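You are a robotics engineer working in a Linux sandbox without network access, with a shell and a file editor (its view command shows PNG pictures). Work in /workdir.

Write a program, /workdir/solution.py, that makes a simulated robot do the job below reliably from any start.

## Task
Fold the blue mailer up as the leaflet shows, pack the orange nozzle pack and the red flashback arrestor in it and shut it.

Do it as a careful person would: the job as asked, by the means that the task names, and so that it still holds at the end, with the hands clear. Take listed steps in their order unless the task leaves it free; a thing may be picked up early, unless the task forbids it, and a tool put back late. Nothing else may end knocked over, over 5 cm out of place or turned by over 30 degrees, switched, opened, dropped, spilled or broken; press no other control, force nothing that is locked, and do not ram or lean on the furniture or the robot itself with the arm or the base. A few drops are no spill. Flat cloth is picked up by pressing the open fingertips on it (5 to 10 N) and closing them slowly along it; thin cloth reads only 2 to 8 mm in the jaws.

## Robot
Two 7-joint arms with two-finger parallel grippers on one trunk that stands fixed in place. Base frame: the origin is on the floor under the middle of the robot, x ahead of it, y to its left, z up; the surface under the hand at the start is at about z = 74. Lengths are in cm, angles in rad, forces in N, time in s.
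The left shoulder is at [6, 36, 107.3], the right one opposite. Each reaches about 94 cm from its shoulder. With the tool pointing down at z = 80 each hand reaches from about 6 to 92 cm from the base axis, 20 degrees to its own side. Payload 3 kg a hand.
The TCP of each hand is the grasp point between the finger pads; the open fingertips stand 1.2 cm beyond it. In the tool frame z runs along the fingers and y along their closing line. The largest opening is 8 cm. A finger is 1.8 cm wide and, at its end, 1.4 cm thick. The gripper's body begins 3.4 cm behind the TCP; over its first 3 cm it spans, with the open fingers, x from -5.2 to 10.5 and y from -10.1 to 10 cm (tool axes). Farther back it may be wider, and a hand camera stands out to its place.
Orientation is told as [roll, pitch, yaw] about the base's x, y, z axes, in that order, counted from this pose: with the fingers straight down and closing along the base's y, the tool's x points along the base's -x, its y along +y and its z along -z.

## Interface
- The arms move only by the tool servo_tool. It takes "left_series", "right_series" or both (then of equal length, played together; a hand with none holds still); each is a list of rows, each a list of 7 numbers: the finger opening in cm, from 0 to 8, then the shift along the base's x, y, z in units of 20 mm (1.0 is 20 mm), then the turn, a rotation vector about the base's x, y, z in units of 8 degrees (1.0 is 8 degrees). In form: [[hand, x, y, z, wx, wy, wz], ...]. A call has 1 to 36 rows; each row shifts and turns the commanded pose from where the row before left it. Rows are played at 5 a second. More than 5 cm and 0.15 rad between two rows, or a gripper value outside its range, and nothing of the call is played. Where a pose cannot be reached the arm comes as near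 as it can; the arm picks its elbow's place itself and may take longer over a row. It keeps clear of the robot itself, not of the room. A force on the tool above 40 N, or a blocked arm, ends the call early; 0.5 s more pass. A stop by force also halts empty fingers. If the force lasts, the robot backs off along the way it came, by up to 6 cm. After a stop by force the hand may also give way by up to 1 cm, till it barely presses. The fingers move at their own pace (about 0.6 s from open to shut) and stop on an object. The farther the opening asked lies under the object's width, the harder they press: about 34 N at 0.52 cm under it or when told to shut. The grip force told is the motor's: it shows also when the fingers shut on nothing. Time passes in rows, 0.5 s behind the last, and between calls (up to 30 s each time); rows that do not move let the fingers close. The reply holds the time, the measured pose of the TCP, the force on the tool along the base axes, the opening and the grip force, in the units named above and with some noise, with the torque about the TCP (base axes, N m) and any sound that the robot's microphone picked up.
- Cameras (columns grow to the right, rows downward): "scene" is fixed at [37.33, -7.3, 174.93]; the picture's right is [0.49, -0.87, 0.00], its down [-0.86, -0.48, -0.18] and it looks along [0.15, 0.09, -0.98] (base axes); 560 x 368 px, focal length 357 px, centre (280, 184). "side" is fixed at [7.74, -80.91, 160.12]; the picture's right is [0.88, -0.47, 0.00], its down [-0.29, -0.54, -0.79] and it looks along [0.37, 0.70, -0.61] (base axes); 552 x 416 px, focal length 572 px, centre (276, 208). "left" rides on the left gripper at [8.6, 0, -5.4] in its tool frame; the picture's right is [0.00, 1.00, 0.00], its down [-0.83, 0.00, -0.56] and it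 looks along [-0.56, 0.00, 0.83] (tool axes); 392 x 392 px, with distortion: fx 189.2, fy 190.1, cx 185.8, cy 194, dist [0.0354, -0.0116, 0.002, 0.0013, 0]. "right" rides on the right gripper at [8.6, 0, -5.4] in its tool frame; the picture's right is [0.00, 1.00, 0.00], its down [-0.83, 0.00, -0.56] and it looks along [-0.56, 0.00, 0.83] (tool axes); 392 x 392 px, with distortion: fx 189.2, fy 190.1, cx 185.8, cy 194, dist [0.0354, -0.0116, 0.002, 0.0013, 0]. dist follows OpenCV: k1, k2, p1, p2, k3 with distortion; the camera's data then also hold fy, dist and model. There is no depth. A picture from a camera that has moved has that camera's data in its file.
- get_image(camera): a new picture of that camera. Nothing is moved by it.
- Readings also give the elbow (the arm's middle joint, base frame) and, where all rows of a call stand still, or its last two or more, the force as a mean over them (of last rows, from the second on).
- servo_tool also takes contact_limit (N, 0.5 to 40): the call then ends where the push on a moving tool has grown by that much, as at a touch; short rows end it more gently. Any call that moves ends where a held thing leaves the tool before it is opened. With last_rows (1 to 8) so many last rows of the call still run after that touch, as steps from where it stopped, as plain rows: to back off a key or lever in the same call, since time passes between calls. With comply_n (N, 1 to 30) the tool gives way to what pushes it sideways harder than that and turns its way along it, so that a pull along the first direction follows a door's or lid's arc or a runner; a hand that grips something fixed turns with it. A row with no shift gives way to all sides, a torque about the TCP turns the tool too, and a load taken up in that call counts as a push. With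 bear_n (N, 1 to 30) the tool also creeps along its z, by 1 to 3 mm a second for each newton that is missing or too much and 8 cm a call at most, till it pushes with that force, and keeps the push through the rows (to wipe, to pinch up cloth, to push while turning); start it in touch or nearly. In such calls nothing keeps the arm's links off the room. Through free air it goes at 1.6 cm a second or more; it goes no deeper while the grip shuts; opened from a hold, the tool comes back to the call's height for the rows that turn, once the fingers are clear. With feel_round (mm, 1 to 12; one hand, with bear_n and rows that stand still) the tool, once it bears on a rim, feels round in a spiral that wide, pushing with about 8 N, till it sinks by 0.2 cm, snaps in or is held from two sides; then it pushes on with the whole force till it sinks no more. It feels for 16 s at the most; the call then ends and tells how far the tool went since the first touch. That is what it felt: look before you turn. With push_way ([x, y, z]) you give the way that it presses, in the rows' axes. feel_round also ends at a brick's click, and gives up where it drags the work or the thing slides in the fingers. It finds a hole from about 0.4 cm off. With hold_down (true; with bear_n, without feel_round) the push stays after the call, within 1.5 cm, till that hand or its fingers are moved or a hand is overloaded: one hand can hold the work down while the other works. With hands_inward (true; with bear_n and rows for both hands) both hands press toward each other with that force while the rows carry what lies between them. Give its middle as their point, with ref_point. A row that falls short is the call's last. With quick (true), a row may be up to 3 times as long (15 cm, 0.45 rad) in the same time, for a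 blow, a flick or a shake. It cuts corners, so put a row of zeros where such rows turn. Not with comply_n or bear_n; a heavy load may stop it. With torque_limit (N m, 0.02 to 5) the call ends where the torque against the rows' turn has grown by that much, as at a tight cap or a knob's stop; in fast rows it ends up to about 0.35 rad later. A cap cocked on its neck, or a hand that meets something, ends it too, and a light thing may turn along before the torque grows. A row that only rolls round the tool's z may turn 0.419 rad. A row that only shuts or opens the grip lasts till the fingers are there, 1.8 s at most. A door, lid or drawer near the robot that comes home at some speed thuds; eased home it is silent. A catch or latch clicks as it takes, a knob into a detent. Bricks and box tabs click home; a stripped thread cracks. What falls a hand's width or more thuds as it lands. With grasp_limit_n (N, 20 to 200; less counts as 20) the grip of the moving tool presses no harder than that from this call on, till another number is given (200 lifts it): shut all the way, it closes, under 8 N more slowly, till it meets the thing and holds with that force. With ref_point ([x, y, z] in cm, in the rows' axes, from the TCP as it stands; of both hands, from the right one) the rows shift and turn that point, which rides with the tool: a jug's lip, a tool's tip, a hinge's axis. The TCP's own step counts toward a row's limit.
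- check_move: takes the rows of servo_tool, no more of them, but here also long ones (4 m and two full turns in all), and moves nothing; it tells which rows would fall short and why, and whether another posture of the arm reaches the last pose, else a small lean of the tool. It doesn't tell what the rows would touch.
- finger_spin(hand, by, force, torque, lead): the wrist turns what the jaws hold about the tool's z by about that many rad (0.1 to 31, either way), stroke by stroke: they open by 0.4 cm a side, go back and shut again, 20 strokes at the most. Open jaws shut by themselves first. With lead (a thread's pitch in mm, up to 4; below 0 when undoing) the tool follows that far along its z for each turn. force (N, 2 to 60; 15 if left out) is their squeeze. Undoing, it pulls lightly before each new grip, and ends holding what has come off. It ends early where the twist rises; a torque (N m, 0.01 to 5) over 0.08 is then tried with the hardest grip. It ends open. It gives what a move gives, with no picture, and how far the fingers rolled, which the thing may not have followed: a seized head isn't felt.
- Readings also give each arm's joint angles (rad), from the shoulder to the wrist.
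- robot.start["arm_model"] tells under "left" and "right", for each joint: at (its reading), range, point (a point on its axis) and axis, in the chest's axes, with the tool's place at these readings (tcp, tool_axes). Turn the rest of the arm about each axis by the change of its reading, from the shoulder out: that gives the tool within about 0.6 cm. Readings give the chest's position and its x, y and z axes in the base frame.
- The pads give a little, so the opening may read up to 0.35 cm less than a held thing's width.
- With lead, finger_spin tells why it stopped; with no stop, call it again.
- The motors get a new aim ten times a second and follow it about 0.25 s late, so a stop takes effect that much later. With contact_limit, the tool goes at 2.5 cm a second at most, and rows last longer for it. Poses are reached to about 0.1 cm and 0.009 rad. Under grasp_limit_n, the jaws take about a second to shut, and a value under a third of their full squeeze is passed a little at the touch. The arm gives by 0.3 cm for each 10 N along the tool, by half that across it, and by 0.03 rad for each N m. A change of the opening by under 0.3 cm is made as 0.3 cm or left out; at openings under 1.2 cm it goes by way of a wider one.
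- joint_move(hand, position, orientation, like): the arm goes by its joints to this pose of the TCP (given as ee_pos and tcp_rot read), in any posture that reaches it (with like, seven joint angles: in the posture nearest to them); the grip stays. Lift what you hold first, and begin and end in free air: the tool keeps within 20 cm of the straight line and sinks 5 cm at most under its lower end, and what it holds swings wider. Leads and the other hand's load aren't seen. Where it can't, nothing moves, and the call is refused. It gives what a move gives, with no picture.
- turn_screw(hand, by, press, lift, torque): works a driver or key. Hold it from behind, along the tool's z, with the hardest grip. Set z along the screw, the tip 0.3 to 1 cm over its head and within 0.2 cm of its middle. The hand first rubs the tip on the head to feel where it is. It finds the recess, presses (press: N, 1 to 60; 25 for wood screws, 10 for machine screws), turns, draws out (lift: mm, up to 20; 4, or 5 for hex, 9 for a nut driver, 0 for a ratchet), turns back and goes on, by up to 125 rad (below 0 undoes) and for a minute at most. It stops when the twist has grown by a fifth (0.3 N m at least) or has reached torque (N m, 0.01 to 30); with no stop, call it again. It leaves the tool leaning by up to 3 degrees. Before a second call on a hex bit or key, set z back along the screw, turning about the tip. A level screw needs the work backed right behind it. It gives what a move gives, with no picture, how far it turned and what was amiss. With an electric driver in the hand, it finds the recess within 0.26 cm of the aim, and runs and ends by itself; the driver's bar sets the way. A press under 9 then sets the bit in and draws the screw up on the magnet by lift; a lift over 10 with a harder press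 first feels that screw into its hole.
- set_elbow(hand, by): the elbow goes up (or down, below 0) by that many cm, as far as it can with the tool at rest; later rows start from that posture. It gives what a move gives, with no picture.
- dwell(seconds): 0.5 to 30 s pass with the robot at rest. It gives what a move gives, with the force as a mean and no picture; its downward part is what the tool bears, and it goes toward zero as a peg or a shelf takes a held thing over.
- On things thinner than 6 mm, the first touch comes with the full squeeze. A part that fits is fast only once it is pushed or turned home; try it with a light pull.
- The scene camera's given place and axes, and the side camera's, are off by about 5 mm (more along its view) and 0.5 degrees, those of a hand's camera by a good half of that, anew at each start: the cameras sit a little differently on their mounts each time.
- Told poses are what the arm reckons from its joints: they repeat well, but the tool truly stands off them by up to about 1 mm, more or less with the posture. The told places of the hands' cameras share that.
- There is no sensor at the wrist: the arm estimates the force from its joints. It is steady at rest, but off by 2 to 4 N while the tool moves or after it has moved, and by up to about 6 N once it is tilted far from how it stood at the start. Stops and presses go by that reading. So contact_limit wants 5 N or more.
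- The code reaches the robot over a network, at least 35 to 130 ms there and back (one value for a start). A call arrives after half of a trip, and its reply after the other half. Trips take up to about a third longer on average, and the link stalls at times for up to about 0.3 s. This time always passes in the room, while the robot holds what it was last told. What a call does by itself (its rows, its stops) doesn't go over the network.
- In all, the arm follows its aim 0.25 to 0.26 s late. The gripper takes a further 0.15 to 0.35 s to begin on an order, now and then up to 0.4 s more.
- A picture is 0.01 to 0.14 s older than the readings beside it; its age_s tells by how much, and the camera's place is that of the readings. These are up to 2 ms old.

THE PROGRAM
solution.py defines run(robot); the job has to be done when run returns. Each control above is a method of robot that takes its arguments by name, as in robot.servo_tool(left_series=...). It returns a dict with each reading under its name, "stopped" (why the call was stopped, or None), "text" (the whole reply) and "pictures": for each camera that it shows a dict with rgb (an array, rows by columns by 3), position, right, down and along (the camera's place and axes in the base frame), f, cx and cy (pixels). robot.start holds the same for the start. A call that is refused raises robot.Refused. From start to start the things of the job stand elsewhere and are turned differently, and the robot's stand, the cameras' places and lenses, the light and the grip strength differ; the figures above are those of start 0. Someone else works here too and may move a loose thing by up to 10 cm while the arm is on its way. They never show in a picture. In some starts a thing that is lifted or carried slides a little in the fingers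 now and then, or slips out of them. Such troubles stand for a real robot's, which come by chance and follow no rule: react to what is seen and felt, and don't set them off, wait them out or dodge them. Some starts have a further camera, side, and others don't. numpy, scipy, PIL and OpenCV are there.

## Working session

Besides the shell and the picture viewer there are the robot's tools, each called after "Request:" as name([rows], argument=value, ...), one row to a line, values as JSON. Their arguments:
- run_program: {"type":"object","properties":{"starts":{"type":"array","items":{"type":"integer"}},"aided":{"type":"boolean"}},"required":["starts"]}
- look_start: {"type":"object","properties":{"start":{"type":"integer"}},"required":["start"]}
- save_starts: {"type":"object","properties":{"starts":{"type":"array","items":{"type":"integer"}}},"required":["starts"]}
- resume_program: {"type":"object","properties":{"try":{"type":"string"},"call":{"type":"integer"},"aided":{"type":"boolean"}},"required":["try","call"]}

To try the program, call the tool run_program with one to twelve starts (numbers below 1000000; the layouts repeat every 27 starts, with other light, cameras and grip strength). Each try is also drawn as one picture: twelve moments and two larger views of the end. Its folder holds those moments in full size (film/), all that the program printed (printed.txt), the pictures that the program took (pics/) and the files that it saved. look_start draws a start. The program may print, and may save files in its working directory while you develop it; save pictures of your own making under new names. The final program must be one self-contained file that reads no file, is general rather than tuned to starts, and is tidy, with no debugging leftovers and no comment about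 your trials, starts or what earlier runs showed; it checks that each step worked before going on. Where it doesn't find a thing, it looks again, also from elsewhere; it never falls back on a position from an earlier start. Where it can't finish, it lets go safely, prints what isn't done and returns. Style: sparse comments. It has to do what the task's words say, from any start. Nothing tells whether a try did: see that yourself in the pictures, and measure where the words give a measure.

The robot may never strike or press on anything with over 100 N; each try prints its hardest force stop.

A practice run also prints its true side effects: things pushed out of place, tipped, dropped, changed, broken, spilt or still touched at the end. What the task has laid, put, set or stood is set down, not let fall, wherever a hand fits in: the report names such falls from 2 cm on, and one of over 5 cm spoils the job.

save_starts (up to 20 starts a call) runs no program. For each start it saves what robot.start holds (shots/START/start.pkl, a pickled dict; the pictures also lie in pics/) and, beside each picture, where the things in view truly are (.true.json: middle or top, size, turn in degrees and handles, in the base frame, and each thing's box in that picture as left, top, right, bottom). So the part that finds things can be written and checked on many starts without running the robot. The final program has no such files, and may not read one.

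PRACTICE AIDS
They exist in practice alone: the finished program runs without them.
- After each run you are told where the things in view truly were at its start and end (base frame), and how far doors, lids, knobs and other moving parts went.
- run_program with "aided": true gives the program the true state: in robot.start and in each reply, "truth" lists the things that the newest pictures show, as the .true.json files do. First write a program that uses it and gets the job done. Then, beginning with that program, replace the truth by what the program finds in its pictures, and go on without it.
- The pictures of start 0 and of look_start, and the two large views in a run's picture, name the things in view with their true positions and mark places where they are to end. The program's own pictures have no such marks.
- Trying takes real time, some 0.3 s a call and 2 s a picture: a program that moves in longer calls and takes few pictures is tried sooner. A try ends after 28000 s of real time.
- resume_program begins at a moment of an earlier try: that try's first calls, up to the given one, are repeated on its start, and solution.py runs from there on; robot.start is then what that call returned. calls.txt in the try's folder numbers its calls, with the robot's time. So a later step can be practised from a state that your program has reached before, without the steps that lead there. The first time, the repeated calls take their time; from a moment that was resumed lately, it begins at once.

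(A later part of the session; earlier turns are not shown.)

Request:
run_program(starts=[127,105,111,116,119,122], aided=true)

```text
start 127: the program ran to its end; ended at 802 s after 348 calls; force stops 2, the hardest at 45 N; side effects: none; picture: runs/056_start127/film.png
truly, at the start (base frame, cm): blue mailer middle [48.4, -4.2, 74.1], turned -90.0 degrees; orange nozzle pack middle [55.2, 39.2, 74.9], turned -119.0 degrees; blue mailer inside top [48.8, -4.2, 74.3], turned -90.0 degrees; red flashback arrestor middle [55.1, -27.3, 75.0], turned -128.0 degrees; blue mailer right back ear middle [57.6, -16.5, 74.1], turned to 0.0 degrees (shut 90.0, open 0.0); blue mailer right lid wing middle [67.0, -15.2, 74.1], turned to 0.0 degrees (shut 90.0, open 0.0); blue mailer right wall top middle [48.4, -20.7, 74.1], turned to 0.0 degrees (shut 90.0, open 0.0); blue mailer right outer wall middle [48.4, -17.2, 74.1], turned to 0.0 degrees (shut 90.0, open 0.0); blue mailer right inner wall middle [48.4, -24.2, 74.1], turned to 0.0 degrees (shut 90.0, open 0.0); blue mailer back wall middle [57.7, -4.2, 74.1], turned to -0.0 degrees (shut 90.0, open 0.0); blue mailer lid middle [66.8, -4.2, 74.1], turned to -0.0 degrees (shut 90.0, open 0.0); blue mailer right front ear middle [39.2, -16.5, 74.1], turned to -0.0 degrees (shut 90.0, open 0.0); blue mailer left inner wall middle [48.3, 15.7, 74.1], turned to 0.0 degrees (shut 90.0, open 0.0); blue mailer left back ear middle [57.5, 8.0, 74.1], turned to 0.0 degrees (shut 90.0, open 0.0); blue mailer left wall top middle [48.3, 12.2, 74.1], turned to 0.0 degrees (shut 90.0, open 0.0); blue mailer left lid wing middle [66.9, 6.9, 74.1], turned to 0.0 degrees (shut 90.0, open 0.0)
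truly, at the end (base frame, cm): blue mailer middle [40.7, -0.5, 74.1], turned -52.0 degrees; orange nozzle pack middle [39.0, 2.8, 75.2], turned -141.0 degrees; blue mailer inside top [41.1, -0.3, 74.3], turned -52.0 degrees; red flashback arrestor middle [42.9, -3.9, 75.3], turned -144.0 degrees; blue mailer left lid wing middle [41.6, 10.5, 86.8], turned to 103.1 degrees (shut 90.0, open 0.0); blue mailer tuck flap middle [49.5, 6.3, 93.1], turned to 60.1 degrees (shut 90.0, open 0.0); blue mailer right lid wing middle [52.7, -3.6, 86.7], turned to 63.0 degrees (shut 90.0, open 0.0); blue mailer left wall top middle [34.9, 7.0, 80.5], turned to 88.5 degrees (shut 90.0, open 0.0); blue mailer right wall top middle [46.6, -8.0, 80.5], turned to 86.4 degrees (shut 90.0, open 0.0); blue mailer lid middle [48.1, 5.2, 85.5], turned to -31.7 degrees (shut 90.0, open 0.0); blue mailer left outer wall middle [34.7, 7.3, 77.3], turned to 89.6 degrees (shut 90.0, open 0.0); blue mailer left front ear middle [32.2, 4.9, 77.2], turned to 89.5 degrees (shut 90.0, open 0.0); blue mailer left inner wall middle [35.1, 6.7, 77.4], turned to 90.8 degrees (shut 90.0, open 0.0); blue mailer left back ear middle [37.6, 9.1, 77.2], turned to 89.5 degrees (shut 90.0, open 0.0); blue mailer right front ear middle [43.9, -10.1, 77.2], turned to 89.5 degrees (shut 90.0, open 0.0); blue mailer right outer wall middle [46.8, -8.3, 77.3], turned to 89.6 degrees (shut 90.0, open 0.0)
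truly, parts that move: blue mailer right back ear turns from 90 (shut) to 0 (open) degrees: 0 at the start, -78.4 to 163.8 on the way, 89.5 at the end; blue mailer right lid wing turns from 90 (shut) to 0 (open) degrees: 0 at the start, -0.5 to 118.3 on the way, 63 at the end; blue mailer right wall top turns from 90 (shut) to 0 (open) degrees: 0 at the start, -0.4 to 99 on the way, 86.4 at the end; blue mailer right outer wall turns from 90 (shut) to 0 (open) degrees: 0 at the start, 0 to 90.5 on the way, 89.6 at the end; blue mailer right inner wall turns from 90 (shut) to 0 (open) degrees: 0 at the start, -0.1 to 106.9 on the way, 93 at the end; blue mailer back wall turns from 90 (shut) to 0 (open) degrees: -0 at the start, -0 to 161.1 on the way, 89.9 at the end; blue mailer lid turns from 90 (shut) to 0 (open) degrees: -0 at the start, -65.9 to 64.1 on the way, -31.7 at the end; blue mailer right front ear turns from 90 (shut) to 0 (open) degrees: -0 at the start, -14.2 to 165.5 on the way, 89.5 at the end
Stopped: could not fold the wings and the tuck flap. Not done: fold the wings and the tuck flap; lower the lid; shut the lid.

start 105: the program ran to its end; ended at 460 s after 205 calls; force stops 3, the hardest at 41 N; side effects: none; picture: runs/056_start105/film.png
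truly, at the start (base frame, cm): blue mailer middle [57.5, 13.0, 74.1], turned -90.0 degrees; orange nozzle pack middle [66.3, 44.3, 74.9], turned 162.0 degrees; blue mailer inside top [57.9, 13.0, 74.3], turned -90.0 degrees; red flashback arrestor middle [66.0, -15.8, 75.0], turned -77.0 degrees; blue mailer left inner wall middle [57.5, 32.9, 74.1], turned to 0.0 degrees (shut 90.0, open 0.0); blue mailer left wall top middle [57.5, 29.5, 74.1], turned to 0.0 degrees (shut 90.0, open 0.0); blue mailer right inner wall middle [57.5, -6.9, 74.1], turned to 0.0 degrees (shut 90.0, open 0.0); blue mailer left outer wall middle [57.5, 26.0, 74.1], turned to 0.0 degrees (shut 90.0, open 0.0); blue mailer right back ear middle [66.7, 0.8, 74.1], turned to 0.0 degrees (shut 90.0, open 0.0); blue mailer right wall top middle [57.5, -3.5, 74.1], turned to 0.0 degrees (shut 90.0, open 0.0); blue mailer left front ear middle [48.3, 25.2, 74.1], turned to -0.0 degrees (shut 90.0, open 0.0); blue mailer left back ear middle [66.7, 25.2, 74.1], turned to 0.0 degrees (shut 90.0, open 0.0); blue mailer right lid wing middle [76.0, 2.0, 74.1], turned to 0.0 degrees (shut 90.0, open 0.0); blue mailer right outer wall middle [57.5, 0.0, 74.1], turned to 0.0 degrees (shut 90.0, open 0.0); blue mailer left lid wing middle [76.0, 24.0, 74.1], turned to 0.0 degrees (shut 90.0, open 0.0); blue mailer right front ear middle [48.3, 0.8, 74.1], turned to -0.0 degrees (shut 90.0, open 0.0)
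truly, at the end (base frame, cm): blue mailer middle [53.4, 15.2, 74.2], turned -62.0 degrees; orange nozzle pack middle [66.3, 44.3, 74.9], turned 162.0 degrees; blue mailer inside top [53.8, 15.4, 74.3], turned -62.0 degrees; red flashback arrestor middle [66.3, -20.8, 75.0], turned -77.0 degrees; blue mailer left lid wing middle [57.5, 30.0, 85.2], turned to 5.8 degrees (shut 90.0, open 0.0); blue mailer right lid wing middle [68.1, 10.6, 85.1], turned to -0.0 degrees (shut 90.0, open 0.0); blue mailer left front ear middle [45.6, 21.6, 77.6], turned to 94.5 degrees (shut 90.0, open 0.0); blue mailer right front ear middle [54.3, 5.3, 77.6], turned to 96.6 degrees (shut 90.0, open 0.0); blue mailer left inner wall middle [44.0, 32.8, 74.2], turned to 0.4 degrees (shut 90.0, open 0.0); blue mailer left back ear middle [52.4, 25.1, 77.5], turned to 95.3 degrees (shut 90.0, open 0.0); blue mailer tuck flap middle [67.8, 23.0, 91.7], turned to -0.0 degrees (shut 90.0, open 0.0); blue mailer left wall top middle [45.6, 29.8, 74.2], turned to -0.4 degrees (shut 90.0, open 0.0); blue mailer right inner wall middle [62.8, -2.3, 74.2], turned to 0.3 degrees (shut 90.0, open 0.0); blue mailer right wall top middle [61.2, 0.7, 74.2], turned to -0.3 degrees (shut 90.0, open 0.0); blue mailer left outer wall middle [47.3, 26.7, 74.2], turned to 0.0 degrees (shut 90.0, open 0.0); blue mailer lid middle [62.9, 20.3, 85.0], turned to -33.9 degrees (shut 90.0, open 0.0)
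truly, parts that move: blue mailer left inner wall turns from 90 (shut) to 0 (open) degrees: 0 at the start, -0.1 to 0.6 on the way, 0.4 at the end; blue mailer left wall top turns from 90 (shut) to 0 (open) degrees: 0 at the start, -0.5 to 0.2 on the way, -0.4 at the end; blue mailer right inner wall turns from 90 (shut) to 0 (open) degrees: 0 at the start, 0 to 0.3 on the way, 0.3 at the end; blue mailer left outer wall turns from 90 (shut) to 0 (open) degrees: 0 at the start, 0 to 2 on the way, 0 at the end; blue mailer right back ear turns from 90 (shut) to 0 (open) degrees: 0 at the start, -74.1 to 0 on the way, -41.6 at the end; blue mailer right wall top turns from 90 (shut) to 0 (open) degrees: 0 at the start, -0.3 to 0.1 on the way, -0.3 at the end; blue mailer left front ear turns from 90 (shut) to 0 (open) degrees: -0 at the start, -11.4 to 165.1 on the way, 94.5 at the end; blue mailer left back ear turns from 90 (shut) to 0 (open) degrees: 0 at the start, -74.1 to 164.6 on the way, 95.3 at the end
Stopped: could not fold the right ears in. Not done: fold the right ears in; fold and lock the left side; fold and lock the right side; pack the nozzle pack; pack the flashback arrestor; fold the wings and the tuck flap; lower the lid; shut the lid.

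start 111: the program ran to its end; ended at 189 s after 95 calls; force stops 2, the hardest at 40 N; side effects: none; picture: runs/056_start111/film.png
truly, at the start (base frame, cm): blue mailer middle [47.5, 8.0, 74.1], turned -90.0 degrees; orange nozzle pack middle [55.3, 45.9, 74.9], turned 146.0 degrees; blue mailer inside top [47.9, 8.0, 74.3], turned -90.0 degrees; red flashback arrestor middle [54.7, -21.5, 75.0], turned -62.0 degrees; blue mailer left inner wall middle [47.5, 27.9, 74.1], turned to 0.0 degrees (shut 90.0, open 0.0); blue mailer left wall top middle [47.5, 24.5, 74.1], turned to 0.0 degrees (shut 90.0, open 0.0); blue mailer left front ear middle [38.3, 20.2, 74.1], turned to -0.0 degrees (shut 90.0, open 0.0); blue mailer left outer wall middle [47.5, 21.0, 74.1], turned to 0.0 degrees (shut 90.0, open 0.0); blue mailer right back ear middle [56.7, -4.2, 74.1], turned to 0.0 degrees (shut 90.0, open 0.0); blue mailer right lid wing middle [66.0, -3.0, 74.1], turned to 0.0 degrees (shut 90.0, open 0.0); blue mailer right inner wall middle [47.5, -11.9, 74.1], turned to 0.0 degrees (shut 90.0, open 0.0); blue mailer right wall top middle [47.5, -8.5, 74.1], turned to 0.0 degrees (shut 90.0, open 0.0); blue mailer right outer wall middle [47.5, -5.0, 74.1], turned to 0.0 degrees (shut 90.0, open 0.0); blue mailer left back ear middle [56.7, 20.2, 74.1], turned to 0.0 degrees (shut 90.0, open 0.0); blue mailer front wall middle [38.2, 8.0, 74.1], turned to 0.0 degrees (shut 90.0, open 0.0); blue mailer back wall middle [56.8, 8.0, 74.1], turned to -0.0 degrees (shut 90.0, open 0.0)
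truly, at the end (base frame, cm): blue mailer middle [39.9, 7.7, 74.1], turned -46.0 degrees; orange nozzle pack middle [55.3, 45.9, 74.9], turned 146.0 degrees; blue mailer inside top [40.2, 7.9, 74.3], turned -46.0 degrees; red flashback arrestor middle [54.7, -25.9, 75.0], turned -62.0 degrees; blue mailer left lid wing middle [41.2, 24.1, 84.4], turned to 15.1 degrees (shut 90.0, open 0.0); blue mailer tuck flap middle [51.7, 18.9, 92.2], turned to -4.2 degrees (shut 90.0, open 0.0); blue mailer left back ear middle [37.4, 22.2, 76.3], turned to 0.0 degrees (shut 90.0, open 0.0); blue mailer lid middle [49.2, 16.6, 84.1], turned to 24.4 degrees (shut 90.0, open 0.0); blue mailer left outer wall middle [30.9, 17.0, 74.2], turned to 0.0 degrees (shut 90.0, open 0.0); blue mailer left wall top middle [28.5, 19.6, 74.2], turned to 0.0 degrees (shut 90.0, open 0.0); blue mailer left inner wall middle [26.1, 22.0, 74.2], turned to 0.0 degrees (shut 90.0, open 0.0); blue mailer back wall middle [46.0, 13.5, 76.4], turned to 44.1 degrees (shut 90.0, open 0.0); blue mailer left front ear middle [24.8, 10.1, 74.2], turned to 0.7 degrees (shut 90.0, open 0.0); blue mailer right lid wing middle [56.9, 8.6, 84.2], turned to -0.0 degrees (shut 90.0, open 0.0); blue mailer front wall middle [33.2, 1.2, 74.2], turned to 0.6 degrees (shut 90.0, open 0.0); blue mailer right front ear middle [41.8, -7.5, 74.2], turned to 0.1 degrees (shut 90.0, open 0.0)
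truly, parts that move: blue mailer left inner wall turns from 90 (shut) to 0 (open) degrees: 0 at the start, 0 to 0 on the way, 0 at the end; blue mailer left wall top turns from 90 (shut) to 0 (open) degrees: 0 at the start, 0 to 0 on the way, 0 at the end; blue mailer left front ear turns from 90 (shut) to 0 (open) degrees: -0 at the start, -0 to 0.7 on the way, 0.7 at the end; blue mailer left outer wall turns from 90 (shut) to 0 (open) degrees: 0 at the start, 0 to 1.3 on the way, 0 at the end; blue mailer right back ear turns from 90 (shut) to 0 (open) degrees: 0 at the start, 0 to 0 on the way, 0 at the end; blue mailer right lid wing turns from 90 (shut) to 0 (open) degrees: 0 at the start, 0 to 0 on the way, -0 at the end; blue mailer right inner wall turns from 90 (shut) to 0 (open) degrees: 0 at the start, 0 to 0 on the way, -0 at the end; blue mailer right wall top turns from 90 (shut) to 0 (open) degrees: 0 at the start, 0 to 0 on the way, 0 at the end
Stopped: a pose was out of reach. Not done: fold the back wall up; fold the front wall up; fold the left ears in; fold the right ears in; fold and lock the left side; fold and lock the right side; pack the nozzle pack; pack the flashback arrestor; fold the wings and the tuck flap; lower the lid; shut the lid.

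start 116: the program ran to its end; ended at 739 s after 316 calls; force stops 2, the hardest at 42 N; side effects: none; picture: runs/056_start116/film.png
truly, at the start (base frame, cm): blue mailer middle [57.5, 8.0, 74.1], turned -90.0 degrees; orange nozzle pack middle [63.2, 42.5, 74.9], turned 72.0 degrees; blue mailer inside top [57.9, 8.0, 74.3], turned -90.0 degrees; red flashback arrestor middle [63.7, -29.0, 75.0], turned -111.0 degrees; blue mailer right inner wall middle [57.5, -11.9, 74.1], turned to 0.0 degrees (shut 90.0, open 0.0); blue mailer right wall top middle [57.5, -8.5, 74.1], turned to 0.0 degrees (shut 90.0, open 0.0); blue mailer right outer wall middle [57.5, -5.0, 74.1], turned to 0.0 degrees (shut 90.0, open 0.0); blue mailer right front ear middle [48.3, -4.2, 74.1], turned to -0.0 degrees (shut 90.0, open 0.0); blue mailer right back ear middle [66.7, -4.2, 74.1], turned to 0.0 degrees (shut 90.0, open 0.0); blue mailer left inner wall middle [57.5, 27.9, 74.1], turned to 0.0 degrees (shut 90.0, open 0.0); blue mailer left wall top middle [57.5, 24.5, 74.1], turned to 0.0 degrees (shut 90.0, open 0.0); blue mailer front wall middle [48.2, 8.0, 74.1], turned to 0.0 degrees (shut 90.0, open 0.0); blue mailer left outer wall middle [57.5, 21.0, 74.1], turned to 0.0 degrees (shut 90.0, open 0.0); blue mailer right lid wing middle [76.0, -3.0, 74.1], turned to 0.0 degrees (shut 90.0, open 0.0); blue mailer back wall middle [66.8, 8.0, 74.1], turned to -0.0 degrees (shut 90.0, open 0.0); blue mailer left front ear middle [48.3, 20.3, 74.1], turned to -0.0 degrees (shut 90.0, open 0.0)
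truly, at the end (base frame, cm): blue mailer middle [52.5, 8.8, 74.1], turned -85.0 degrees; orange nozzle pack middle [52.5, 12.8, 75.2], turned 6.0 degrees; blue mailer inside top [52.9, 8.9, 74.3], turned -85.0 degrees; red flashback arrestor middle [52.4, 5.2, 75.3], turned -175.0 degrees; blue mailer right wall top middle [53.3, -0.7, 80.5], turned to 88.4 degrees (shut 90.0, open 0.0); blue mailer left wall top middle [51.7, 18.3, 80.5], turned to 88.0 degrees (shut 90.0, open 0.0); blue mailer right outer wall middle [53.4, -1.0, 77.3], turned to 89.6 degrees (shut 90.0, open 0.0); blue mailer right lid wing middle [53.3, 0.7, 78.0], turned to 103.0 degrees (shut 90.0, open 0.0); blue mailer right back ear middle [56.7, -0.4, 77.1], turned to 89.6 degrees (shut 90.0, open 0.0); blue mailer right inner wall middle [53.3, -0.3, 77.4], turned to 90.9 degrees (shut 90.0, open 0.0); blue mailer left outer wall middle [51.7, 18.6, 77.3], turned to 89.6 degrees (shut 90.0, open 0.0); blue mailer left lid wing middle [51.9, 17.0, 78.0], turned to 103.2 degrees (shut 90.0, open 0.0); blue mailer left inner wall middle [51.7, 17.9, 77.4], turned to 91.3 degrees (shut 90.0, open 0.0); blue mailer left back ear middle [55.0, 18.6, 77.1], turned to 89.6 degrees (shut 90.0, open 0.0); blue mailer right front ear middle [49.9, -0.9, 77.2], turned to 89.5 degrees (shut 90.0, open 0.0); blue mailer left front ear middle [48.3, 18.0, 77.2], turned to 89.5 degrees (shut 90.0, open 0.0)
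truly, parts that move: blue mailer right inner wall turns from 90 (shut) to 0 (open) degrees: 0 at the start, 0 to 105.2 on the way, 90.9 at the end; blue mailer right wall top turns from 90 (shut) to 0 (open) degrees: 0 at the start, -0.5 to 99.4 on the way, 88.4 at the end; blue mailer right outer wall turns from 90 (shut) to 0 (open) degrees: 0 at the start, 0 to 90.5 on the way, 89.6 at the end; blue mailer right front ear turns from 90 (shut) to 0 (open) degrees: -0 at the start, -10.2 to 165.8 on the way, 89.5 at the end; blue mailer right back ear turns from 90 (shut) to 0 (open) degrees: 0 at the start, -71.6 to 166 on the way, 89.6 at the end; blue mailer left inner wall turns from 90 (shut) to 0 (open) degrees: 0 at the start, 0 to 103.5 on the way, 91.3 at the end; blue mailer left wall top turns from 90 (shut) to 0 (open) degrees: 0 at the start, -0.5 to 93.3 on the way, 88 at the end; blue mailer front wall turns from 90 (shut) to 0 (open) degrees: 0 at the start, 0 to 139.8 on the way, 89.6 at the end

start 119: the program ran to its end; ended at 438 s after 206 calls; force stops 3, the hardest at 42 N; side effects: none; picture: runs/056_start119/film.png
truly, at the start (base frame, cm): blue mailer middle [52.5, 8.0, 74.1], turned -90.0 degrees; orange nozzle pack middle [59.2, 41.4, 74.9], turned 6.0 degrees; blue mailer inside top [52.9, 8.0, 74.3], turned -90.0 degrees; red flashback arrestor middle [62.7, -22.8, 75.0], turned -110.0 degrees; blue mailer right inner wall middle [52.5, -11.9, 74.1], turned to 0.0 degrees (shut 90.0, open 0.0); blue mailer right wall top middle [52.5, -8.5, 74.1], turned to 0.0 degrees (shut 90.0, open 0.0); blue mailer right outer wall middle [52.5, -5.0, 74.1], turned to 0.0 degrees (shut 90.0, open 0.0); blue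 mailer right back ear middle [61.7, -4.2, 74.1], turned to 0.0 degrees (shut 90.0, open 0.0); blue mailer left wall top middle [52.5, 24.5, 74.1], turned to 0.0 degrees (shut 90.0, open 0.0); blue mailer left inner wall middle [52.5, 27.9, 74.1], turned to 0.0 degrees (shut 90.0, open 0.0); blue mailer left outer wall middle [52.5, 21.0, 74.1], turned to 0.0 degrees (shut 90.0, open 0.0); blue mailer left front ear middle [43.3, 20.3, 74.1], turned to -0.0 degrees (shut 90.0, open 0.0); blue mailer right front ear middle [43.3, -4.2, 74.1], turned to -0.0 degrees (shut 90.0, open 0.0); blue mailer left back ear middle [61.7, 20.3, 74.1], turned to 0.0 degrees (shut 90.0, open 0.0); blue mailer right lid wing middle [71.0, -3.0, 74.1], turned to 0.0 degrees (shut 90.0, open 0.0); blue mailer front wall middle [43.2, 8.0, 74.1], turned to 0.0 degrees (shut 90.0, open 0.0)
truly, at the end (base frame, cm): blue mailer middle [48.5, 9.9, 74.2], turned -70.0 degrees; orange nozzle pack middle [57.2, 48.0, 74.9], turned 5.0 degrees; blue mailer inside top [48.9, 10.0, 74.3], turned -70.0 degrees; red flashback arrestor middle [55.4, -25.6, 75.0], turned -114.0 degrees; blue mailer right lid wing middle [62.0, 3.0, 85.4], turned to 0.0 degrees (shut 90.0, open 0.0); blue mailer left lid wing middle [54.4, 23.7, 85.5], turned to 7.6 degrees (shut 90.0, open 0.0); blue mailer right front ear middle [46.4, -3.8, 77.1], turned to -1.0 degrees (shut 90.0, open 0.0); blue mailer left front ear middle [38.2, 19.2, 77.1], turned to -1.0 degrees (shut 90.0, open 0.0); blue mailer tuck flap middle [63.1, 15.1, 92.4], turned to -1.0 degrees (shut 90.0, open 0.0); blue mailer right inner wall middle [55.2, -8.8, 74.2], turned to 0.3 degrees (shut 90.0, open 0.0); blue mailer right wall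 top middle [54.1, -5.6, 74.2], turned to -0.3 degrees (shut 90.0, open 0.0); blue mailer left inner wall middle [41.8, 28.7, 74.2], turned to -0.1 degrees (shut 90.0, open 0.0); blue mailer lid middle [58.3, 13.4, 85.3], turned to -28.9 degrees (shut 90.0, open 0.0); blue mailer left wall top middle [42.9, 25.4, 74.2], turned to 0.2 degrees (shut 90.0, open 0.0); blue mailer right outer wall middle [52.9, -2.3, 74.2], turned to 0.0 degrees (shut 90.0, open 0.0); blue mailer right back ear middle [60.1, 1.7, 77.0], turned to -37.8 degrees (shut 90.0, open 0.0)
truly, parts that move: blue mailer right inner wall turns from 90 (shut) to 0 (open) degrees: 0 at the start, 0 to 0.5 on the way, 0.3 at the end; blue mailer right wall top turns from 90 (shut) to 0 (open) degrees: 0 at the start, -0.4 to 0.1 on the way, -0.3 at the end; blue mailer right outer wall turns from 90 (shut) to 0 (open) degrees: 0 at the start, 0 to 0.8 on the way, 0 at the end; blue mailer right back ear turns from 90 (shut) to 0 (open) degrees: 0 at the start, -68.1 to 0.2 on the way, -37.8 at the end; blue mailer left wall top turns from 90 (shut) to 0 (open) degrees: 0 at the start, -0.1 to 0.3 on the way, 0.2 at the end; blue mailer left inner wall turns from 90 (shut) to 0 (open) degrees: 0 at the start, -0.1 to 0 on the way, -0.1 at the end; blue mailer left outer wall turns from 90 (shut) to 0 (open) degrees: 0 at the start, 0 to 1 on the way, 0 at the end; blue mailer left front ear turns from 90 (shut) to 0 (open) degrees: -0 at the start, -11.1 to 0.6 on the way, -1 at the end
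Stopped: could not fold the left ears in. Not done: fold the left ears in; fold the right ears in; fold and lock the left side; fold and lock the right side; pack the nozzle pack; pack the flashback arrestor; fold the wings and the tuck flap; lower the lid; shut the lid.

start 122: the program ran to its end; ended at 768 s after 332 calls; force stops 3, the hardest at 40 N; side effects: none; picture: runs/056_start122/film.png
truly, at the start (base frame, cm): blue mailer middle [57.5, 8.0, 74.1], turned -90.0 degrees; orange nozzle pack middle [67.6, 44.5, 74.9], turned 163.0 degrees; blue mailer inside top [57.9, 8.0, 74.3], turned -90.0 degrees; red flashback arrestor middle [66.4, -25.0, 75.0], turned -104.0 degrees; blue mailer left inner wall middle [57.5, 27.9, 74.1], turned to 0.0 degrees (shut 90.0, open 0.0); blue mailer left front ear middle [48.3, 20.2, 74.1], turned to -0.0 degrees (shut 90.0, open 0.0); blue mailer left wall top middle [57.5, 24.5, 74.1], turned to 0.0 degrees (shut 90.0, open 0.0); blue mailer left outer wall middle [57.5, 21.0, 74.1], turned to 0.0 degrees (shut 90.0, open 0.0); blue mailer right inner wall middle [57.5, -11.9, 74.1], turned to 0.0 degrees (shut 90.0, open 0.0); blue mailer left back ear middle [66.7, 20.2, 74.1], turned to 0.0 degrees (shut 90.0, open 0.0); blue mailer right wall top middle [57.5, -8.5, 74.1], turned to 0.0 degrees (shut 90.0, open 0.0); blue mailer front wall middle [48.2, 8.0, 74.1], turned to 0.0 degrees (shut 90.0, open 0.0); blue mailer right back ear middle [66.7, -4.2, 74.1], turned to 0.0 degrees (shut 90.0, open 0.0); blue mailer right outer wall middle [57.5, -5.0, 74.1], turned to 0.0 degrees (shut 90.0, open 0.0); blue mailer right lid wing middle [76.0, -3.0, 74.1], turned to 0.0 degrees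 (shut 90.0, open 0.0); blue mailer right front ear middle [48.3, -4.2, 74.1], turned to -0.0 degrees (shut 90.0, open 0.0)
truly, at the end (base frame, cm): blue mailer middle [53.6, 10.0, 74.1], turned -79.0 degrees; orange nozzle pack middle [53.0, 13.7, 75.2], turned -167.0 degrees; blue mailer inside top [54.0, 10.1, 74.3], turned -79.0 degrees; red flashback arrestor middle [54.0, 6.2, 75.3], turned -170.0 degrees; blue mailer right wall top middle [55.5, 0.7, 80.5], turned to 85.9 degrees (shut 90.0, open 0.0); blue mailer left wall top middle [51.8, 19.4, 80.5], turned to 87.8 degrees (shut 90.0, open 0.0); blue mailer right front ear middle [52.1, 0.0, 77.2], turned to 89.5 degrees (shut 90.0, open 0.0); blue mailer left front ear middle [48.4, 18.7, 77.2], turned to 89.5 degrees (shut 90.0, open 0.0); blue mailer right outer wall middle [55.5, 0.4, 77.3], turned to 89.6 degrees (shut 90.0, open 0.0); blue mailer right lid wing middle [55.2, 2.0, 78.0], turned to 103.0 degrees (shut 90.0, open 0.0); blue mailer left outer wall middle [51.7, 19.7, 77.3], turned to 89.6 degrees (shut 90.0, open 0.0); blue mailer left lid wing middle [52.0, 18.0, 78.0], turned to 103.2 degrees (shut 90.0, open 0.0); blue mailer right inner wall middle [55.4, 1.1, 77.4], turned to 93.5 degrees (shut 90.0, open 0.0); blue mailer left inner wall middle [51.8, 19.0, 77.4], turned to 91.6 degrees (shut 90.0, open 0.0); blue mailer right back ear middle [58.8, 1.3, 77.1], turned to 89.6 degrees (shut 90.0, open 0.0); blue mailer left back ear middle [55.0, 20.0, 77.1], turned to 89.6 degrees (shut 90.0, open 0.0)
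truly, parts that move: blue mailer left inner wall turns from 90 (shut) to 0 (open) degrees: 0 at the start, -0.1 to 107.6 on the way, 91.6 at the end; blue mailer left front ear turns from 90 (shut) to 0 (open) degrees: -0 at the start, -12.9 to 166.3 on the way, 89.5 at the end; blue mailer left wall top turns from 90 (shut) to 0 (open) degrees: 0 at the start, -0.5 to 95.9 on the way, 87.8 at the end; blue mailer left outer wall turns from 90 (shut) to 0 (open) degrees: 0 at the start, 0 to 90.7 on the way, 89.6 at the end; blue mailer right inner wall turns from 90 (shut) to 0 (open) degrees: 0 at the start, -0.1 to 107.9 on the way, 93.5 at the end; blue mailer left back ear turns from 90 (shut) to 0 (open) degrees: 0 at the start, -74.8 to 165.8 on the way, 89.6 at the end; blue mailer right wall top turns from 90 (shut) to 0 (open) degrees: 0 at the start, -0.4 to 99.3 on the way, 85.9 at the end; blue mailer front wall turns from 90 (shut) to 0 (open) degrees: 0 at the start, 0 to 141 on the way, 89.5 at the end
```

```bash
cd /workdir; for s in 111 119; do echo "#### $s"; head -75 runs/056_start$s/marks.txt | cut -c1-190; done
```

```text
#### 111
[0] start @47.5,8.0,-0.1 y0 ora[ 7.8 37.9  0.8] y146 t0 red[  7.2 -29.5   0.9] y-62 t0
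   survey:555 share 0.75 n2 0.8s x-0.19 y-0.22 yaw-0.09 
   survey:560 share 0.69 n4 0.9s x-0.07 y-0.10 yaw+0.04 
   survey {1: array([ 0.33,  0.  ,  0.29, -0.17, -0.25,  0.01]), -1: array([ 0.12, -0.08, -0.36, -0.13,  0.06,  0.18])} x+0.02 y-0.02 yaw-0.18
== 0 lift the lid off the table call 6 clock 7 real 9
   close flashback arrestor [  7.06 -29.14 -60.4 ] true [  7.27 -29.46] -62
[13] slide_away:928 NOTE stopped in row 13 (right hand): the force on the tool changed by as much as was asked; the commanded pose now lies on the row's li
[14] slide_away:929 red[  7.3 -33.8   0.8] y-62 t0
   close flashback arrestor [  7.16 -33.54 -59.56] true [  7.28 -33.86] -62
   has_moved:583 share 0.80 n1 0.2s x-0.03 y-0.03 yaw-0.19 
[28] prime_back_wall:675 Lid=9
   look:575 share 0.90 n2 0.9s x+0.01 y-0.06 yaw-0.65 B0(-0) Lid9(9)
   has_moved:583 share 0.79 n1 0.2s x-0.03 y-0.03 yaw-0.62 
[45] prime_back_wall:675 B=32 Lid=54 lW=6
[46] prime_back_wall:676 B=8 lW=1
   look:575 share 0.83 n2 0.9s x+0.06 y-0.02 yaw-0.32 B8(8) Lid29(61)
== 1 fold the back wall up call 50 clock 98 real 95
[51] park:532 Lid=20
   has_moved:583 share 0.76 n1 0.2s x+0.04 y+0.01 yaw-0.32 
[59] scoop_lid:702 B=39 Lid=46 lW=13
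[60] pinch:639 g0.65/8.00 B=50 Lid=31
[61] back_wall:713 B=85 Lid=36 lW=22
[62] back_wall:714 NOTE the right wrist leant on something, up to 6 N stopped in row 12 (left hand): the force on the tool passed its limit at 40 N (the r B=81 Lid=49 lW=33 @47.3,8.3,0.1 y1 
TROUBLE back_wall:714 stopped in row 12 (left hand): the force on the tool passed its limit at 40 N (the readings are from after the stop); the commanded pose is now the measured one
[63] retreat:651 NOTE the right wrist leant on something, up to 5 N B=77 Lid=42 lW=25 @46.6,7.8,-0.1 y2
[64] draw_back:627 B=38 Lid=24 lW=14 @43.8,8.2,-0.1 y19
   look:575 share 0.87 n2 2.5s x-0.03 y-0.00 yaw+0.07 B38(38) Lid62(62) F1(1)
   has_moved:583 share 0.69 n1 0.2s x+0.00 y+0.01 yaw+0.11 
[80] scoop_lid:702 B=52
[81] pinch:639 g0.42/7.98 B=62 Lid=14 lW=5
[82] back_wall:713 B=92 Lid=25 lW=21
[83] back_wall:714 NOTE the right wrist leant on something, up to 10 N stopped in row 12 (left hand): the force on the tool passed its limit at 40 N (the  B=87 Lid=42 T=-7 lW=33
TROUBLE back_wall:714 stopped in row 12 (left hand): the force on the tool passed its limit at 40 N (the readings are from after the stop); the commanded pose is now the measured one
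[84] retreat:651 NOTE the right wrist leant on something, up to 10 N Lid=38 lW=26
[85] draw_back:627 B=54 Lid=27 lW=15 @40.0,7.9,0.0 y43
[86] lift_off:623 B=44 Lid=24
[90] views_from:543 NOTE left hand out of reach, approached as far as the arm can: row 1 (row 1: joint 4 at its end (1 is at the shoulder); short by 0.8 cm
TROUBLE views_from:543 a pose was out of reach
[92] draw_back:627 NOTE left hand out of reach, approached as far as the arm can: row 1 (row 1: joint 4 at its end (1 is at the shoulder); short by 2.3 cm
TROUBLE draw_back:627 a pose was out of reach
== end call 95 clock 189 real 188 F=1 B=44 Lid=24 T=-4 lFe=1 lBe=0 lO=0 lT=0 lI=0 lW=15 rFe=0 rBe=0 rO=0 rT=0 rI=-0 rW=-0
#### 119
[0] start @52.5,8.0,-0.1 y0 ora[ 6.7 33.4  0.8] y6 t0 red[ 10.2 -30.8   0.9] y-110 t0
   survey:555 share 0.71 n2 0.8s x-0.12 y-0.12 yaw+0.29 
   survey:560 share 0.64 n4 0.9s x-0.18 y+0.07 yaw+0.18 
   survey {1: array([ 0.18,  0.02, -0.11, -0.19, -0.  ,  0.06]), -1: array([-0.01, -0.04, -0.02,  0.29,  0.12, -0.07])} x-0.12 y+0.06 yaw-0.05
== 0 lift the lid off the table call 6 clock 6 real 10
   close flashback arrestor [ 10.22 -30.39  68.88] true [ 10.34 -30.85] 70
[12] slide_away:927 red[  4.1 -30.    0.9] y-111 t0
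[13] slide_away:928 red[  2.8 -29.9   0.9] y-114 t0
   close flashback arrestor [  3.05 -29.4   65.5 ] true [  2.94 -29.96] 66
   has_moved:583 share 0.80 n1 0.2s x-0.07 y+0.06 yaw-0.06 
[28] prime_back_wall:675 NOTE stopped in row 13 (right hand): the force on the tool passed its limit at 40 N (the readings are from after the stop); the command Lid=10
   look:575 share 0.90 n2 1.0s x-0.12 y+0.04 yaw-0.35 B-1(-0) Lid10(10)
   close flashback arrestor [  2.54 -29.6   63.24] true [  2.58 -30.07] 65
[42] slide_away:928 NOTE stopped in row 13 (right hand): the force on the tool changed by as much as was asked; the commanded pose now lies on the row's li
[43] slide_away:929 red[  2.9 -33.7   0.7] y-114 t0
   close flashback arrestor [  2.64 -33.37  64.17] true [  2.64 -33.77] 65
   has_moved:583 share 0.79 n1 0.2s x-0.12 y+0.02 yaw-0.37 
[57] prime_back_wall:675 B=32 Lid=52 lW=7
[58] prime_back_wall:676 B=8 lW=1
   look:575 share 0.83 n2 0.9s x-0.16 y+0.07 yaw-0.22 B8(8) Lid28(61)
== 1 fold the back wall up call 62 clock 115 real 111
   has_moved:583 share 0.75 n1 0.2s x-0.18 y+0.07 yaw-0.24 
[69] scoop_lid:699 Lid=20
[71] scoop_lid:702 B=40 Lid=44 lW=13
[72] pinch:639 g0.66/7.92 B=51 Lid=30
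[73] back_wall:713 B=87 Lid=34 lW=22
[74] back_wall:714 lF29 Lid=50 T=-3 lW=35 @52.2,8.2,0.0 y1 t1
[75] back_wall:715 lF27
[76] back_wall:716 B=69 Lid=-1 lW=8
[77] lift_off:623 B=53 Lid=4 lW=2 @49.4,8.0,0.8 y0 t4
[79] hold_down:619 F=5 @49.4,8.1,0.4 y0 t5
[80] tilt:722 NOTE stopped in row 19 (right hand): the force on the tool passed its limit at 42 N (the readings are from after the stop); the command F=44 B=68 Lid=-23 lW=7 @47.5,8.3,4.3 y2 
[81] tilt:722 NOTE stopped in row 7 (right hand): the force on the tool passed its limit at 41 N (the readings are from after the stop); the commande lW=4
TROUBLE tilt:722 stopped in row 7 (right hand): the force on the tool passed its limit at 41 N (the readings are from after the stop); the commanded pose is now the measured one
[82] retreat:651 F=29 B=64 Lid=4 lW=14 @48.6,8.7,3.4 y6 t31
[83] draw_back:627 F=21 B=34 @48.2,9.9,-0.1 y19
[84] lift_off:623 Lid=-2
   look:575 share 0.83 n2 2.5s x-0.13 y+0.02 yaw-0.02 B34(34) Lid32(32) F20(21)
   close nozzle pack [ 20.56  26.27 -13.11] true [20.76 26.14] -13
[97] slide_away:928 NOTE stopped in row 12 (left hand): the force on the tool changed by as much as was asked; the commanded pose now lies on the row's lin
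[98] slide_away:929 ora[ 9.  38.   0.8] y5 t0
   close nozzle pack [ 20.85  33.12 -14.04] true [21.02 33.04] -14
   has_moved:583 share 0.72 n1 0.2s x-0.16 y+0.02 yaw-0.05 
[109] scoop_lid:702 B=64 Lid=5
[110] pinch:639 g0.27/7.96 B=72 Lid=-1 lW=1
[111] back_wall:713 B=129 Lid=-31
[112] back_wall:714 B=157 Lid=-59 lBe=-62
[113] back_wall:715 lBe=-68 rBe=-68
[114] back_wall:716 B=83 Lid=-24 lBe=-38 rBe=-38
[116] back_wall:730 Lid=-29 lW=8
   look:575 share 0.86 n2 2.2s x-0.12 y+0.09 yaw-0.37 B83(83) Lid55(55) F21(21)
== 2 fold the front wall up call 120 clock 253 real 251
   has_moved:583 share 0.78 n1 0.2s x-0.15 y+0.07 yaw-0.30 
[128] front_wall:744 F=63 @48.5,10.0,-0.1 y19
[129] front_wall:745 F=127
[130] front_wall:746 F=140 lFe=-9 rFe=-9
[132] front_wall:748 F=83 lFe=-1 rFe=-1
   look:575 share 0.85 n2 1.6s x-0.11 y-0.02 yaw+0.45 B84(83) Lid55(55) F84(83) rBe-41(-38)
== 3 fold the left ears in call 136 clock 296 real 287
   has_moved:583 share 0.64 n1 0.2s x-0.17 y-0.01 yaw+0.22 
[143] ears:776 NOTE left hand out of reach, approached as far as the arm can: row 17 (row 17: joint 4 at its end (1 is at the shoulder); short by 0.7 
TROUBLE ears:776 a pose was out of reach
   look:575 share 0.85 n2 1.8s x-0.06 y+0.10 yaw-0.64 B83(83) Lid55(55) F84(83)
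   has_moved:583 share 0.69 n1 0.2s x-0.17 y+0.07 yaw-0.65 
[159] ears:776 NOTE left hand out of reach, approached as far as the arm can: row 17 (row 17: joint 4 at its end (1 is at the shoulder); short by 1.0 
TROUBLE ears:776 a pose was out of reach
   look:575 share 0.84 n2 1.9s x-0.15 y+0.06 yaw-0.54 B82(83) Lid55(55) F84(83) rBe-42(-38)
   has_moved:583 share 0.70 n1 0.2s x-0.24 y+0.03 yaw-0.59 
[175] ears:776 NOTE left hand out of reach, approached as far as the arm can: row 17 (row 17: joint 4 at its end (1 is at the shoulder); short by 0.8 
TROUBLE ears:776 a pose was out of reach
   look:575 share 0.83 n2 1.8s x-0.12 y+0.04 yaw-0.51 B83(83) Lid55(55) F83(83)
   has_moved:583 share 0.67 n1 0.2s x-0.21 y+0.00 yaw-0.57 
[191] ears:776 NOTE left hand out of reach, approached as far as the arm can: row 17 (row 17: joint 4 at its end (1 is at the shoulder); short by 0.7 
TROUBLE ears:776 a pose was out of reach
   look:575 share 0.85 n2 1.8s x-0.12 y+0.08 yaw-0.37 B83(83) Lid55(55) F84(83) rBe-41(-38)
```

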